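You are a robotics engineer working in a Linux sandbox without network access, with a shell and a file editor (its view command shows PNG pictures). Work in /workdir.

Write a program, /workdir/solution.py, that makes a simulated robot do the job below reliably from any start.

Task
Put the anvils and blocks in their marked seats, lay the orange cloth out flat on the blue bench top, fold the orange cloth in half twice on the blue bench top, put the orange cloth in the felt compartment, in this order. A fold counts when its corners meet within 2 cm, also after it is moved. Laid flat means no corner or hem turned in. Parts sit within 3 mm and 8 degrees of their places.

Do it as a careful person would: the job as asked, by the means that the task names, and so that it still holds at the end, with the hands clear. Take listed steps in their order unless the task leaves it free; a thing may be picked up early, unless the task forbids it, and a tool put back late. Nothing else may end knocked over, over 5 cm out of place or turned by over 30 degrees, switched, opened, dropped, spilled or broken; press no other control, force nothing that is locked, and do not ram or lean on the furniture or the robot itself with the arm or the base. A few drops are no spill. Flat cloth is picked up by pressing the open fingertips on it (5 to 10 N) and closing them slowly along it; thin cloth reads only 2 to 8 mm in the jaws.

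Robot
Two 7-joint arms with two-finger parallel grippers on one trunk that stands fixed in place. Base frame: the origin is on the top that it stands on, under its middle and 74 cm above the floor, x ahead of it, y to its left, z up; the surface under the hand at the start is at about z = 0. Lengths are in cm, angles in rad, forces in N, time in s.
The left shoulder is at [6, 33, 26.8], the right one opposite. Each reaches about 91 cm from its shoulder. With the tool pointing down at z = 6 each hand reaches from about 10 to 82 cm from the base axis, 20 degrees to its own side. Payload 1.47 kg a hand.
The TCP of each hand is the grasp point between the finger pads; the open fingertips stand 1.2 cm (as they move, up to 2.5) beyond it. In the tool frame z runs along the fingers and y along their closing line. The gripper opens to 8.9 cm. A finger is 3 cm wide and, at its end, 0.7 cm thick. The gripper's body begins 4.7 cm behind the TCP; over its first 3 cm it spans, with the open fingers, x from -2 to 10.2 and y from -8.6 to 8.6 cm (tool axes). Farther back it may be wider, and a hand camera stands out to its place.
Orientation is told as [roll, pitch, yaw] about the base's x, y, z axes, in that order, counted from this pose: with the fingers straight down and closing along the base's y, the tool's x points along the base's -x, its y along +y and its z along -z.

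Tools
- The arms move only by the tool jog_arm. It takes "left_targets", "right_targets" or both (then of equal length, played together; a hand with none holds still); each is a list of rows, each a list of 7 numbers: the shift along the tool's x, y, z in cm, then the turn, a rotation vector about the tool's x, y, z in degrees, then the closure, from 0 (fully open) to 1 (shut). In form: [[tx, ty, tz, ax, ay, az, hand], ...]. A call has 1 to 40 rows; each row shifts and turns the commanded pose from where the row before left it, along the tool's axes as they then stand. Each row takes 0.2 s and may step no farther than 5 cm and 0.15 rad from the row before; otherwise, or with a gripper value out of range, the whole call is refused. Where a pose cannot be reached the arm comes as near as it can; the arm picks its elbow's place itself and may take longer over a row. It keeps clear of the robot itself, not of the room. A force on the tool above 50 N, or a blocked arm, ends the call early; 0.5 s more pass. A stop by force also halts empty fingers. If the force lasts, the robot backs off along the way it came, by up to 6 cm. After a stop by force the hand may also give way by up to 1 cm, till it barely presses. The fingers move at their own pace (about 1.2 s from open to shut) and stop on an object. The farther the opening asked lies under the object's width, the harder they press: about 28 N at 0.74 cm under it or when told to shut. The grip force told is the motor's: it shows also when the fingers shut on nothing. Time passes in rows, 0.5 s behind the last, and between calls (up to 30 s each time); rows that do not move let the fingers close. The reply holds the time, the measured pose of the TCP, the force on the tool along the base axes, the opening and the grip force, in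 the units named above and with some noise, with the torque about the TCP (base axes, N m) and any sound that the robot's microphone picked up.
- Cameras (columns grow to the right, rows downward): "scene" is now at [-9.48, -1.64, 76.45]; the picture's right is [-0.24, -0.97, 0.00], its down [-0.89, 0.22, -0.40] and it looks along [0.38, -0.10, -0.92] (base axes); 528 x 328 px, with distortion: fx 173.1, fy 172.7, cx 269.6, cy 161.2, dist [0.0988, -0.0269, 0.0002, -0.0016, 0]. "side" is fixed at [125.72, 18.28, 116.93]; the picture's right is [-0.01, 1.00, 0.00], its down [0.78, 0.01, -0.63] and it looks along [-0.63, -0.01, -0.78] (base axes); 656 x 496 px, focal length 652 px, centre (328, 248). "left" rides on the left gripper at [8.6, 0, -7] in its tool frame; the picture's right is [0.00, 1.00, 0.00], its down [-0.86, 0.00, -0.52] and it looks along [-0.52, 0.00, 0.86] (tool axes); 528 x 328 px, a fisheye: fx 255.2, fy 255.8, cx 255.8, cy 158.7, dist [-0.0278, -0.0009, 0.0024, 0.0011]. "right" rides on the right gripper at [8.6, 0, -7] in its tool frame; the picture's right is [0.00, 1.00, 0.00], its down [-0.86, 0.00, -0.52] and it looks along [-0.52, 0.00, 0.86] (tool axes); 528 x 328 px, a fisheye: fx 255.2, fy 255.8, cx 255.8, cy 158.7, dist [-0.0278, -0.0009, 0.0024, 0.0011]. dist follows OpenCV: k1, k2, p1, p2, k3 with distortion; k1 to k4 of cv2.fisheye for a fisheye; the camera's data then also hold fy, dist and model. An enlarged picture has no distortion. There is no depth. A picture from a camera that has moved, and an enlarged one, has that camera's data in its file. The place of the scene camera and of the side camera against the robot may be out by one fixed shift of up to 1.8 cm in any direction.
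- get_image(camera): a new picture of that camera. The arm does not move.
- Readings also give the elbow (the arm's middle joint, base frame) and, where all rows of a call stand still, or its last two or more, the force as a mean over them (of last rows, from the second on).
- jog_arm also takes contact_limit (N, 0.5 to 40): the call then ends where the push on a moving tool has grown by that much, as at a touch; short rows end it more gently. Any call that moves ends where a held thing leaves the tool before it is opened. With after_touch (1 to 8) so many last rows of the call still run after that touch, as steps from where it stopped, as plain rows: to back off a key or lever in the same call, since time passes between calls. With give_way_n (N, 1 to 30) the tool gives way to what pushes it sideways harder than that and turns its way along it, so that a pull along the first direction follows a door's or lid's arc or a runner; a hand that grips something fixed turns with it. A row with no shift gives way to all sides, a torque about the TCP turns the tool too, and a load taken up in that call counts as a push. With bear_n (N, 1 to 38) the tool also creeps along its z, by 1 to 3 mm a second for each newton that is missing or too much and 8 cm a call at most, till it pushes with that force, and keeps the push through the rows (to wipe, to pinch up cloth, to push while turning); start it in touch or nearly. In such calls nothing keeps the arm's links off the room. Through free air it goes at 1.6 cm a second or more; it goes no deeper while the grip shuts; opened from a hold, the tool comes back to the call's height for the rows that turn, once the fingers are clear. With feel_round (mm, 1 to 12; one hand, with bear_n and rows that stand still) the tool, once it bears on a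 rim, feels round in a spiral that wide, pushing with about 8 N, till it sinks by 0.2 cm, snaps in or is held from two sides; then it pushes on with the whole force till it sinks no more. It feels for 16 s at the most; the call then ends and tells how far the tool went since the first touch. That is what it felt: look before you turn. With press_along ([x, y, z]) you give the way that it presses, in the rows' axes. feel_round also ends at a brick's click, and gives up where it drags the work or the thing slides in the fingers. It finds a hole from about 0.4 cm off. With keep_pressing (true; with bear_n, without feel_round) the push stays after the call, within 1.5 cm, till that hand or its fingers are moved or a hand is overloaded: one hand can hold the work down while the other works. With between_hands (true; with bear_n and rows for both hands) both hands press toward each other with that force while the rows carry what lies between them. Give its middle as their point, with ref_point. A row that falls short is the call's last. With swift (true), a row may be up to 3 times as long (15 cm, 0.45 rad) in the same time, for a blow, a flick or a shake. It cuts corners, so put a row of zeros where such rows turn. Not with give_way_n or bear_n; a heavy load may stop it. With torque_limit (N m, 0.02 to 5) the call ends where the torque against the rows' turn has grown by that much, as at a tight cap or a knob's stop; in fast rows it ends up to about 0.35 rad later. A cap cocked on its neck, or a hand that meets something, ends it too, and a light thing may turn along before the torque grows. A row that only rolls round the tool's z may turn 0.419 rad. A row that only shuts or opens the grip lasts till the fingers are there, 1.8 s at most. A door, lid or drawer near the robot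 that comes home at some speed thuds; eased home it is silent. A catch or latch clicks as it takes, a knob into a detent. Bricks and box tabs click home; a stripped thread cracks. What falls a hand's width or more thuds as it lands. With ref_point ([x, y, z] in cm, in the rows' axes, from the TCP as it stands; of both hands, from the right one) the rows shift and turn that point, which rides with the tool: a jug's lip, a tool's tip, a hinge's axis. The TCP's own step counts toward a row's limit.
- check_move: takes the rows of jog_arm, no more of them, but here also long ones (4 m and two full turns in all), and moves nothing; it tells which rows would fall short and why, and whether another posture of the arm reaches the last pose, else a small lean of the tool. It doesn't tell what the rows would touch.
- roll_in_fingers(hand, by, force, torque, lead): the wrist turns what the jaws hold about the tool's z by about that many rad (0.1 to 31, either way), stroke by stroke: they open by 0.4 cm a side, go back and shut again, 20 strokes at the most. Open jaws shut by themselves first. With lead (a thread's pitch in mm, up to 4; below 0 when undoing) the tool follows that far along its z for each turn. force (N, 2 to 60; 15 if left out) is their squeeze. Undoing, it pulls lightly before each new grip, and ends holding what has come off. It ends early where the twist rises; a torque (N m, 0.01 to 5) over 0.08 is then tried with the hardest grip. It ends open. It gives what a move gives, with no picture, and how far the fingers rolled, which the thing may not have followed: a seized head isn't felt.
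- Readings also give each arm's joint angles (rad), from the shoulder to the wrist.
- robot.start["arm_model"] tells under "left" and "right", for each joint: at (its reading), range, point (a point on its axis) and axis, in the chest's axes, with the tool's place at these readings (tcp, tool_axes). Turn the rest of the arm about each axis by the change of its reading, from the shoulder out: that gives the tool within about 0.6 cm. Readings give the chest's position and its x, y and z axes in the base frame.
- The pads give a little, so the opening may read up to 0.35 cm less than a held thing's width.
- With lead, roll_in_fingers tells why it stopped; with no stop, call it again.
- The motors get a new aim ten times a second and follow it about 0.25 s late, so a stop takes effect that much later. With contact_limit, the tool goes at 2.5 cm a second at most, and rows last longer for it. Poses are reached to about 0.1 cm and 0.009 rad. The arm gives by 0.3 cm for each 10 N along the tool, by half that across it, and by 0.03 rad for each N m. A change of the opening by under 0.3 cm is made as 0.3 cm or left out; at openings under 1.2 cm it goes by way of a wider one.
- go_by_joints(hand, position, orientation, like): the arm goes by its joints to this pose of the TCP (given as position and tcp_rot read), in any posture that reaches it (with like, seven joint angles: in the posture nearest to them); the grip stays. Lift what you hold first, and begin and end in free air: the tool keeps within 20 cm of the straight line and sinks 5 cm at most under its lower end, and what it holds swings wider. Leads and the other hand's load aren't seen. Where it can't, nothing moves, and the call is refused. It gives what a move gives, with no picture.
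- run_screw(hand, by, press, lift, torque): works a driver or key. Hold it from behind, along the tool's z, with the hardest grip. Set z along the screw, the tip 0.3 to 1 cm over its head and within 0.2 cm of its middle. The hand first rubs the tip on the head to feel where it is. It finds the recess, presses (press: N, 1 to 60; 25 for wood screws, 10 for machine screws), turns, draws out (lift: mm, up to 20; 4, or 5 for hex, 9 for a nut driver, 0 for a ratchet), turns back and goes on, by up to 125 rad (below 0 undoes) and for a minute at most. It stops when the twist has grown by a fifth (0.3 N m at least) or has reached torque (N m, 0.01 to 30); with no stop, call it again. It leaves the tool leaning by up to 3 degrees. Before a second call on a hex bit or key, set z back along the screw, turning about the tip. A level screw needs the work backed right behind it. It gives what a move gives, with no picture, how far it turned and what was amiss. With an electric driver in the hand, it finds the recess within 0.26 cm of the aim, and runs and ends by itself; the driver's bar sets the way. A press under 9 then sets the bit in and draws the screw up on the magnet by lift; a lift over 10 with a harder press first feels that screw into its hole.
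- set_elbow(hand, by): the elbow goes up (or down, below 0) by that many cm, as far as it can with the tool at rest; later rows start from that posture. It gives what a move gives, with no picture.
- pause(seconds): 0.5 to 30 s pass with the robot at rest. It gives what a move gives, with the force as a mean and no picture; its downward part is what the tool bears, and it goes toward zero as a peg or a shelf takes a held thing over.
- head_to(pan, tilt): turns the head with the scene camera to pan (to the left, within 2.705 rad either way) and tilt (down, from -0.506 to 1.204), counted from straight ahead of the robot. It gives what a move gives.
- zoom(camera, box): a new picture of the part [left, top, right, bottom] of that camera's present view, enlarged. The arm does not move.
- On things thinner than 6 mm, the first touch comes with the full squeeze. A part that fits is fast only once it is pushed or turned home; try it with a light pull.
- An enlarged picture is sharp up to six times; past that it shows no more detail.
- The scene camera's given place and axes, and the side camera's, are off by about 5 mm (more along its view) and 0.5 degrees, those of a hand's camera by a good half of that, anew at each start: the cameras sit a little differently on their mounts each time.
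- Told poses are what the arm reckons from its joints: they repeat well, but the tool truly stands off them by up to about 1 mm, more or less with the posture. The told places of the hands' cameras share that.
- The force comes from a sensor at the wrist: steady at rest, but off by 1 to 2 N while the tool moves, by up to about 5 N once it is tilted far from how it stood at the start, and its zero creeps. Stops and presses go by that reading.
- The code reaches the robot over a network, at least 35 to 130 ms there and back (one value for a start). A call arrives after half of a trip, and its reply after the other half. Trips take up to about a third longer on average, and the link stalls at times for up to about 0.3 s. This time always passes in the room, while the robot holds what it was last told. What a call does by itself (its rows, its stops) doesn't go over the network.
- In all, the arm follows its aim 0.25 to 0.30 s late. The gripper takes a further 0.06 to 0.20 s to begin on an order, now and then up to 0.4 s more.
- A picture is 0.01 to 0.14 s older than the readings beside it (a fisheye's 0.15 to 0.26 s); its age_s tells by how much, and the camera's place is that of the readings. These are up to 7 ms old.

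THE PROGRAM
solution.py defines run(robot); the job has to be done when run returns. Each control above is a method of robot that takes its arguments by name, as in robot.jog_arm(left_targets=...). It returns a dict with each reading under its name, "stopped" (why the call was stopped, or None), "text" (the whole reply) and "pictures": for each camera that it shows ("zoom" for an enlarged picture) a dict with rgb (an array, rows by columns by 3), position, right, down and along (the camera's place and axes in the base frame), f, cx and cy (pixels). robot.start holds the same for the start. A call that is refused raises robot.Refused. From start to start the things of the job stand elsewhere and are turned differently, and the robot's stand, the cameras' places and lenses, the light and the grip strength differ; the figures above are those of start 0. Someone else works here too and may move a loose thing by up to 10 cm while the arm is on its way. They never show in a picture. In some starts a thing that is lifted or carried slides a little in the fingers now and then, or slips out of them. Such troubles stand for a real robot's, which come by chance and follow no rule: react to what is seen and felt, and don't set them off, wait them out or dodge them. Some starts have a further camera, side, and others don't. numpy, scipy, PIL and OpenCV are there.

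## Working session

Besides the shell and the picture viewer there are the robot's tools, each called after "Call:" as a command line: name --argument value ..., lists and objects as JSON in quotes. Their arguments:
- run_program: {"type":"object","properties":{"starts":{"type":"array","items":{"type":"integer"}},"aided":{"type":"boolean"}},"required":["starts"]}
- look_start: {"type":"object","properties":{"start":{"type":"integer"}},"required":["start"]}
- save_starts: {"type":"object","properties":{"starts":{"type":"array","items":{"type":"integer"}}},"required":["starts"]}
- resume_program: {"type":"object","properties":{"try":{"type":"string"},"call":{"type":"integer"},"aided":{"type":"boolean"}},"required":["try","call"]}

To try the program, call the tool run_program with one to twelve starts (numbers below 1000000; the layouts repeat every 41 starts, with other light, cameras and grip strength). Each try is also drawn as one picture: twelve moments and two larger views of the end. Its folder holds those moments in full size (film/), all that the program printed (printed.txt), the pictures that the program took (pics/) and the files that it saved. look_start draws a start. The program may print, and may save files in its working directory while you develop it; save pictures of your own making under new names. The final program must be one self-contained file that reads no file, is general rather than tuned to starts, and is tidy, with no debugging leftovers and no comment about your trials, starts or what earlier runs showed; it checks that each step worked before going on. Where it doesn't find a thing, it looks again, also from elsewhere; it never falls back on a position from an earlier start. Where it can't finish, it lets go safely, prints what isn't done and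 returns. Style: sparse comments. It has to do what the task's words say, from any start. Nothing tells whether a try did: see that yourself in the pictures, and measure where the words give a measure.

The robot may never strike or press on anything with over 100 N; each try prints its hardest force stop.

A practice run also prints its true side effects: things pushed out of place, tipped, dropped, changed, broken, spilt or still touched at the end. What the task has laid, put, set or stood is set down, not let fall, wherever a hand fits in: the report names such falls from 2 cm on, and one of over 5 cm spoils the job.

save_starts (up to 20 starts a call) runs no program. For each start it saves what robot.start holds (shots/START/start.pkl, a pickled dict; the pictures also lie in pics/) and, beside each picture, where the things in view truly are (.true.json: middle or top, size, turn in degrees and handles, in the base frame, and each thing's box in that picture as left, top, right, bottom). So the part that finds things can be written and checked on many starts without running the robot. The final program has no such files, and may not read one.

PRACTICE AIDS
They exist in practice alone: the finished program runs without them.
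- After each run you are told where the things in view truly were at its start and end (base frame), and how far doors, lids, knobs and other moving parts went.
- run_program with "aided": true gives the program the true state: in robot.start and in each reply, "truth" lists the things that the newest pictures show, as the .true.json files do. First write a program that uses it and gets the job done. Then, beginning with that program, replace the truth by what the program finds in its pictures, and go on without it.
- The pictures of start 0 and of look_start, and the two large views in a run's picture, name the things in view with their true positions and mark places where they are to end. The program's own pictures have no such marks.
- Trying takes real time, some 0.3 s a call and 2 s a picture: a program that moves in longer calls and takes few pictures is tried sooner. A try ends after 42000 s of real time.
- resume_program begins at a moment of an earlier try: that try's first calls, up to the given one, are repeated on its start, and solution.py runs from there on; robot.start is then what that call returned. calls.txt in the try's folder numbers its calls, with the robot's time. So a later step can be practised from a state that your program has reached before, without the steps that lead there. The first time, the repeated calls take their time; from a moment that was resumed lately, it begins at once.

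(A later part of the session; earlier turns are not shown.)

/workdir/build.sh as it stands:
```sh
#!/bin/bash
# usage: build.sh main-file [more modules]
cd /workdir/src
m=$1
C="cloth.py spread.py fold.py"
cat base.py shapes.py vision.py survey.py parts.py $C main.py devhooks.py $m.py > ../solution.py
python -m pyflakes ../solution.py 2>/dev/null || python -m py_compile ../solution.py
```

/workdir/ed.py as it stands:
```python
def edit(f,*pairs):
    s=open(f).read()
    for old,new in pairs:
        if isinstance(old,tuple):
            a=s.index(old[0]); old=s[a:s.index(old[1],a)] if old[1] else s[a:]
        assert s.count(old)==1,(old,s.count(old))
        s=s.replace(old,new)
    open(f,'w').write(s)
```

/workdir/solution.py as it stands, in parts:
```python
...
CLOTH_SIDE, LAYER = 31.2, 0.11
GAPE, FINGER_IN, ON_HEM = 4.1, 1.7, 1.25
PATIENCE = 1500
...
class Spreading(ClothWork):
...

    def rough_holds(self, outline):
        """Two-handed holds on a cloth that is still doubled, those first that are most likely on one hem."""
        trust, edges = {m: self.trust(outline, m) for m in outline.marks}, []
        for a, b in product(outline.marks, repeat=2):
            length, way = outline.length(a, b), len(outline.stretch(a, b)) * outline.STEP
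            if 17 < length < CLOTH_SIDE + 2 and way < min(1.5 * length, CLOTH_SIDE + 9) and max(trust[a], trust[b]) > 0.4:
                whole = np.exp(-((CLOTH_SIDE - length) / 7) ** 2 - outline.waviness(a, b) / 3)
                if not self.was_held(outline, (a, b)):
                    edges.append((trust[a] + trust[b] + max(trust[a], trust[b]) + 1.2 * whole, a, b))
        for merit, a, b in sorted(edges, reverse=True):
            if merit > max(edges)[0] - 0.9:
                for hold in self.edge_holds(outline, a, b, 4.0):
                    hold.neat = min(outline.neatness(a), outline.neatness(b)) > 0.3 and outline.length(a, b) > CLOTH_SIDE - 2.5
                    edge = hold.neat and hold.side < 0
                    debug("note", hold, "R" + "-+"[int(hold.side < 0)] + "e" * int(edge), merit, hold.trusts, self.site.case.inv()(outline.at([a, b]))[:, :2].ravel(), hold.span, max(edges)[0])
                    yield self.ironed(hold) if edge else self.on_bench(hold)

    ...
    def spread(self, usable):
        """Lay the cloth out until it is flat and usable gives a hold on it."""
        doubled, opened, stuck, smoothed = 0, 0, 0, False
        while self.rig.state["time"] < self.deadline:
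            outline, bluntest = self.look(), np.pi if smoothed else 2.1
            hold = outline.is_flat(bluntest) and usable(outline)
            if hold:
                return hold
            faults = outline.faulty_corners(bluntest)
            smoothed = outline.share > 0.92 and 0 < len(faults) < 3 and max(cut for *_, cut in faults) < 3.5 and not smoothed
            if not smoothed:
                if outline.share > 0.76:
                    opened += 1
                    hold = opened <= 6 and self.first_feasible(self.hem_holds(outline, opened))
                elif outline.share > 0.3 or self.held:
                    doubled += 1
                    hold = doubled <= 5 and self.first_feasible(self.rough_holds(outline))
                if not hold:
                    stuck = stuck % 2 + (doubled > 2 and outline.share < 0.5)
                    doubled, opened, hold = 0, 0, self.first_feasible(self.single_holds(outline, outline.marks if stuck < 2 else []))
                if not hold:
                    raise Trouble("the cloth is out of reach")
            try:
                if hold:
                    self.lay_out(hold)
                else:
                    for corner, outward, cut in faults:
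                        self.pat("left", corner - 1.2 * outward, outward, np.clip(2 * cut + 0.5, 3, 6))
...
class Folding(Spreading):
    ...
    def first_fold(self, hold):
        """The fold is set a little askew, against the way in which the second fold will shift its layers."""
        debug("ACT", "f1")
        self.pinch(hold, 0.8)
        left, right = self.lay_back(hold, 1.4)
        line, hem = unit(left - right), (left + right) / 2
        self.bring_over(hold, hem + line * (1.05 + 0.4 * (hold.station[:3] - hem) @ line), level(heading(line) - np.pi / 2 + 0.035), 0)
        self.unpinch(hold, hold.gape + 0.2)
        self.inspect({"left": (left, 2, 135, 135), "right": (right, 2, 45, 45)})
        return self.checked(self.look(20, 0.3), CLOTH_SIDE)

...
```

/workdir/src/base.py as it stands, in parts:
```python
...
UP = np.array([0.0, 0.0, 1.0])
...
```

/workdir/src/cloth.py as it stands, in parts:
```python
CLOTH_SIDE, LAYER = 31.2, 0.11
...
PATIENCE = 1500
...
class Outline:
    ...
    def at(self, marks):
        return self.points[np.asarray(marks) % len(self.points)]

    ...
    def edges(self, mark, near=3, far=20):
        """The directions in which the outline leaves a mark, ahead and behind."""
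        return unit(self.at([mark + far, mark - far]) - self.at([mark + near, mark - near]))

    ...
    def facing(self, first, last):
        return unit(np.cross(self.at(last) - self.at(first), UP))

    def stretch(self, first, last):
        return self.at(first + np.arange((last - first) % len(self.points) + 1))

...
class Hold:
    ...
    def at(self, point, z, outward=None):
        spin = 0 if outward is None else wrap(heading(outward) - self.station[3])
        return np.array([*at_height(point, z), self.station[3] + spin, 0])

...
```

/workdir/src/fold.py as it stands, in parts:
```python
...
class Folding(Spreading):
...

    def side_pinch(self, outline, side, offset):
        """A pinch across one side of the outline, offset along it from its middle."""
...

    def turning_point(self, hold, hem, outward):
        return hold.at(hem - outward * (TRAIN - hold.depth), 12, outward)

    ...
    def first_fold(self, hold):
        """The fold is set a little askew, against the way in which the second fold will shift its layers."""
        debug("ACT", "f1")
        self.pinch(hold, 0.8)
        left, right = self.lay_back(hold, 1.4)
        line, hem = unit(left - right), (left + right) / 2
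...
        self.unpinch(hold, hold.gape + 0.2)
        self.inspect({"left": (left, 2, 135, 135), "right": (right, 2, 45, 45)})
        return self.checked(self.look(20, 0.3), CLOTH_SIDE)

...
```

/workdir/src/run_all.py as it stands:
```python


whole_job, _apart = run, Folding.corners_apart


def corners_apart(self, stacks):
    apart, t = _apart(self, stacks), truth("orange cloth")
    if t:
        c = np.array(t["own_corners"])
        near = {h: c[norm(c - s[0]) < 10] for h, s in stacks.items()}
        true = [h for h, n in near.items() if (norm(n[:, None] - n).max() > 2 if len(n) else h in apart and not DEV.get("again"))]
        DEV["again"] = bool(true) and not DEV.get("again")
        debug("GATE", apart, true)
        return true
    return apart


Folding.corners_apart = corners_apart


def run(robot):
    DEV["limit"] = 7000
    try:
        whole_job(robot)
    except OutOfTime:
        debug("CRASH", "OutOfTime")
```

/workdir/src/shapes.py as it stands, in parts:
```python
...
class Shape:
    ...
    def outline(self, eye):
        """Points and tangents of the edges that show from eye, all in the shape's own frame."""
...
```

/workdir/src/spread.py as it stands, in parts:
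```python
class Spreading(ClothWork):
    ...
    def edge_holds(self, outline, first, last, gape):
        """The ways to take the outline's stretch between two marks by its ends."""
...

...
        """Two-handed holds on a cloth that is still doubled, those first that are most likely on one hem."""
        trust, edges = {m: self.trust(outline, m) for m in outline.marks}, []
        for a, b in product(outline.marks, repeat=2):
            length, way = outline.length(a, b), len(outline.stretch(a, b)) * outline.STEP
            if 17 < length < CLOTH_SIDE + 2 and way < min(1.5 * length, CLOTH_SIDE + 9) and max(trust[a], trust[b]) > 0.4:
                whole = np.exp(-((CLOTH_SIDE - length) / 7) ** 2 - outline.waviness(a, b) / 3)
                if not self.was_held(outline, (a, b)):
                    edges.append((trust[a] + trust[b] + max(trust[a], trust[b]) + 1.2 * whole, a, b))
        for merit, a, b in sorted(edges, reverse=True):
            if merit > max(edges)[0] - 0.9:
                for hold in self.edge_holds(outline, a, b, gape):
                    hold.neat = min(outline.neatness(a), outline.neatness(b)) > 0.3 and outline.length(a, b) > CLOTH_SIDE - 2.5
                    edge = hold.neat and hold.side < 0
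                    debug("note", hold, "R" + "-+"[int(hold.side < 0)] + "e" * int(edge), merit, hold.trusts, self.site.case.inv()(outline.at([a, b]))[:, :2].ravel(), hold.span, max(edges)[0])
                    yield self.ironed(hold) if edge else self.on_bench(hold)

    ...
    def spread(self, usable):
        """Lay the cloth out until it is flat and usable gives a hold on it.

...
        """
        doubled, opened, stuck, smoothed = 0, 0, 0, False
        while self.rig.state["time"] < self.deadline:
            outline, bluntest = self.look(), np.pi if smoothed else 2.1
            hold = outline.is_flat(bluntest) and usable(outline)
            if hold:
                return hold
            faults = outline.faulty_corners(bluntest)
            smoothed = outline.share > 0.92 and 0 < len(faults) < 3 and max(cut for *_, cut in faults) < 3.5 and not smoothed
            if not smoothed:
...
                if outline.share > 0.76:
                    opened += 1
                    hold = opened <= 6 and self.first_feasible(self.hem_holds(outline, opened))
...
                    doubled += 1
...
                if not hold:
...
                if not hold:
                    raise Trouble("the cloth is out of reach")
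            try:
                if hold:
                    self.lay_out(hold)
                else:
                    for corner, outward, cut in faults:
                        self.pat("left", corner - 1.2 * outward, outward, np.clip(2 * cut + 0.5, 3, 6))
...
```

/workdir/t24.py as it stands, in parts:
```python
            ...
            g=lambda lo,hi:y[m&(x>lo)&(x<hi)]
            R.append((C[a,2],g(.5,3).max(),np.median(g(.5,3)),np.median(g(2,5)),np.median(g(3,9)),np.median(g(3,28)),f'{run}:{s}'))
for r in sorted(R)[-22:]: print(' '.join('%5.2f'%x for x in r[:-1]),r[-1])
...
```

View /workdir/pics/m.png

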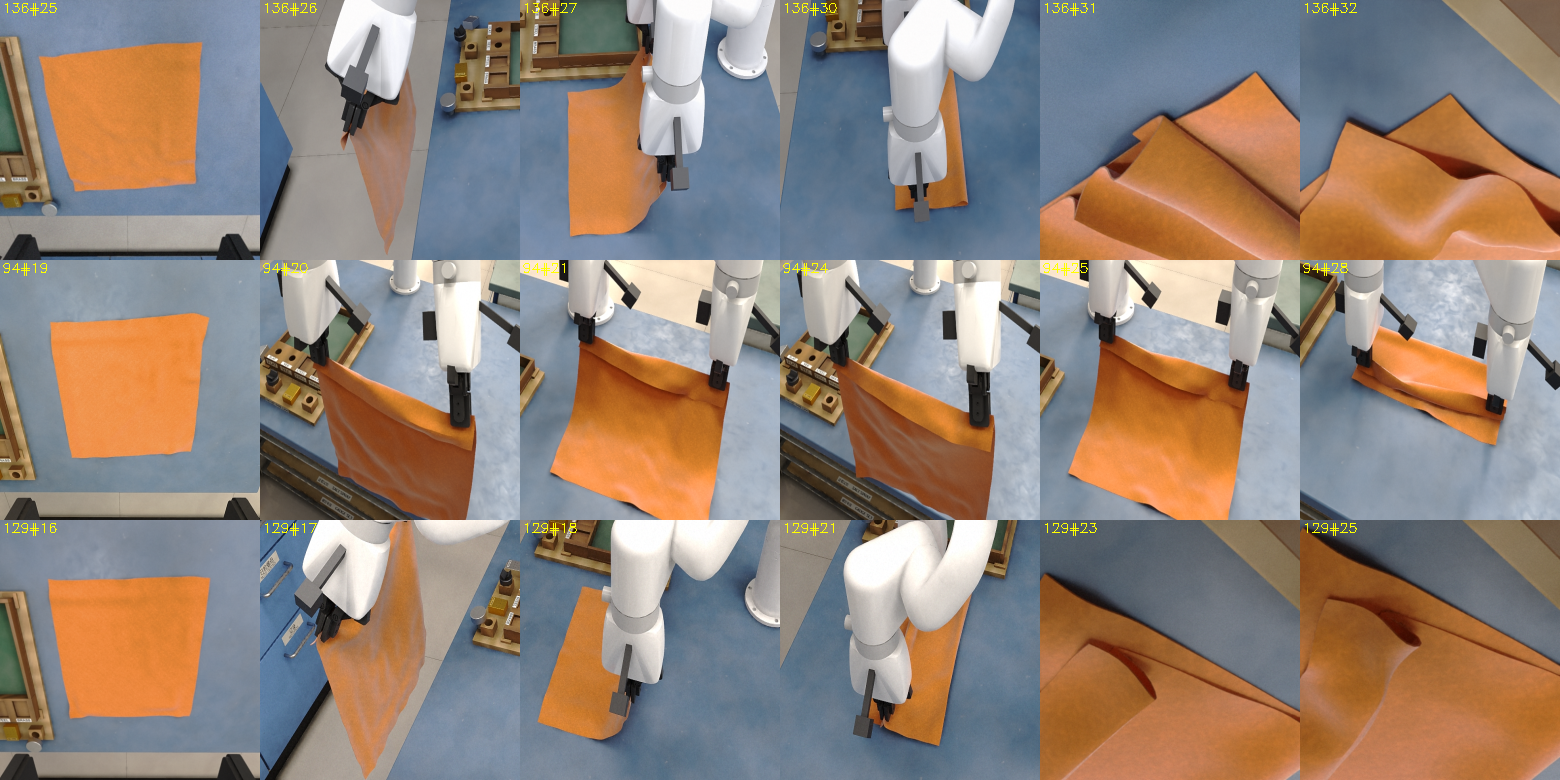

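```bash
cd /workdir; python - <<'E'
from ed import edit
edit('src/cloth.py',("4.1, 1.7, 1.25","4.1, 1.7, 1.1"))
edit('src/fold.py',
(('    def side_pinch(self','    def turning_point'),'''    def side_pinch(self, outline, side, offset):
        """A pinch across one side of the outline, offset along it from its middle."""
        outward, middle = outline.facing(*side), outline.at(side).mean(0)
        axes = np.array([np.cross(UP, outward), outward])
        hem = np.polyfit(*axes @ (outline.stretch(*side)[10:-10] - middle).T, 1)
        return middle + [offset, np.polyval(hem, offset) - GAPE - ON_HEM] @ axes, outward

'''),
("(1.05 + 0.4 *","(0.65 + 0.4 *"),("np.pi / 2 + 0.035","np.pi / 2 + 0.02"))
edit('src/spread.py',
("def rough_holds(self, outline):","def rough_holds(self, outline, gape):"),
("self.edge_holds(outline, a, b, 4.0)","self.edge_holds(outline, a, b, gape)"),
('''        """Lay the cloth out until it is flat and usable gives a hold on it."""
''','''        """Lay the cloth out until it is flat and usable gives a hold on it.

        Layers that keep clinging together are parted by narrower pinches, then by one far from the edges.
        """
'''),
('''            if not smoothed:
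                if outline.share''','''            if not smoothed:
                stuck = stuck % 6 + 1 if outline.share < 0.52 else 0
                if outline.share'''),
("elif outline.share > 0.3 or self.held:","elif (outline.share > 0.3 or self.held) and stuck < 6:"),
("self.rough_holds(outline))","self.rough_holds(outline, 4.0 if stuck < 4 else 3.2))"),
("                    stuck = stuck % 2 + (doubled > 2 and outline.share < 0.5)\n",""),
("outline.marks if stuck < 2 else []","outline.marks if stuck < 6 else []"))
E
cat > t24b.py <<'E'
exec(open('t24.py').read().replace("np.median(g(3,28)),","np.polyval(np.polyfit(x[m&(x>2.5)&(x<28.5)],g(2.5,28.5),1),1.7),").replace("[-22:]","[-8:]"))
E
python t24b.py; python t18.py 33,35 4
```

```text
 1.20  0.31  0.29  0.24  0.17  0.32 31:26
 1.20  1.00  0.61  0.90  0.96  1.13 33:88
 1.40  0.32  0.19  0.21  0.30  0.41 36:91
 1.60  0.68  0.43  0.37  0.40  0.38 35:50
 1.60  1.04  0.75  0.53  0.52  0.86 35:41
 1.90  1.01  0.90  0.55  0.29  0.52 35:52
 2.10  0.97  0.84  0.42  0.31  0.48 36:129
 2.30  1.33  1.14  0.82  0.90  1.09 31:20
100 [0.424 0.247 0.117 0.167 0.227 0.28 ] [0.495 0.31  0.291 0.261 0.231 0.267]
59 [ 0.115  0.118 -0.006  0.111  0.18   0.214] [0.036 0.235 0.217 0.239 0.205 0.226] [ 0.1   -0.555 -0.58  -0.514 -0.337 -0.363] [0.2   0.776 0.752 0.779 0.731 0.797]
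0.28048086166381836
1.03 1.13 1.09 2/4 47#43; 1.32 1.30 0.97 3/4 61#28; 1.35 1.52 1.57 4/4 48#55; 1.50 1.48 0.72 2/4 53#66; 1.50 1.80 1.87 4/4 22#33; 1.55 1.53 1.53 4/4 13#37; 1.58 1.56 1.57 4/4 46#71; 1.62 1.59 1.54 3/4 54#39; 1.62 1.65 1.66 4/4 145#55; 1.79 1.89 2.00 4/4 145#62; 1.83 1.79 1.79 3/4 6#39; 1.96 1.80 4.88 4/4 41#69; 2.02 2.00 1.96 3/4 54#31; 2.04 2.01 2.01 4/4 13#29; 2.15 1.88 3.34 4/4 88#37; 2.20 2.22 2.02 3/4 63#37; 2.24 2.11 6.16 4/4 41#76; 2.28 2.25 2.24 4/4 20#32; 2.28 2.25 2.22 4/4 6#31; 2.51 2.47 2.46 3/4 4#61; 2.53 1.89 1.85 4/4 48#62; 2.62 1.98 4.19 3/4 20#40; 2.63 2.54 2.51 3/4 42#55; 2.97 2.88 2.83 4/4 95#41; 3.89 3.67 3.78 3/4 56#68
```

View /workdir/pics/m.png

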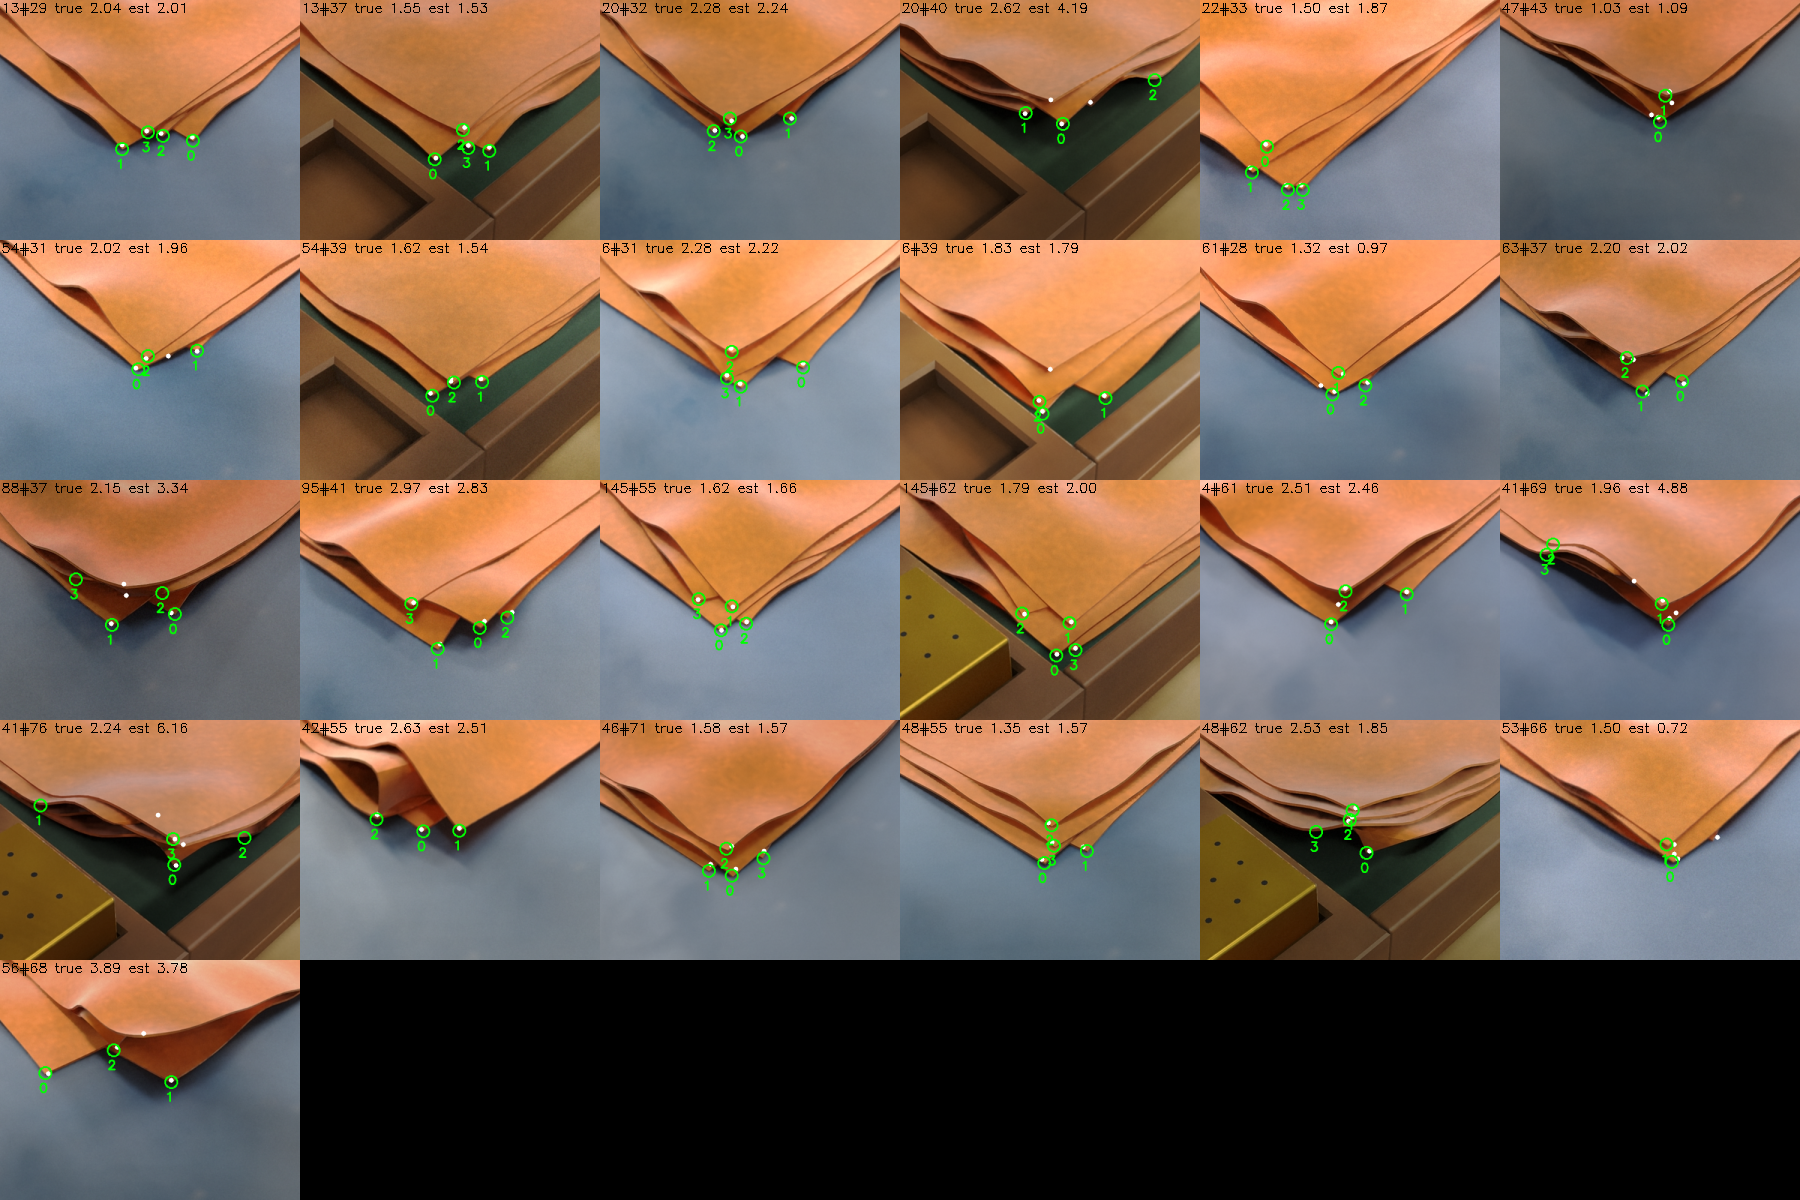

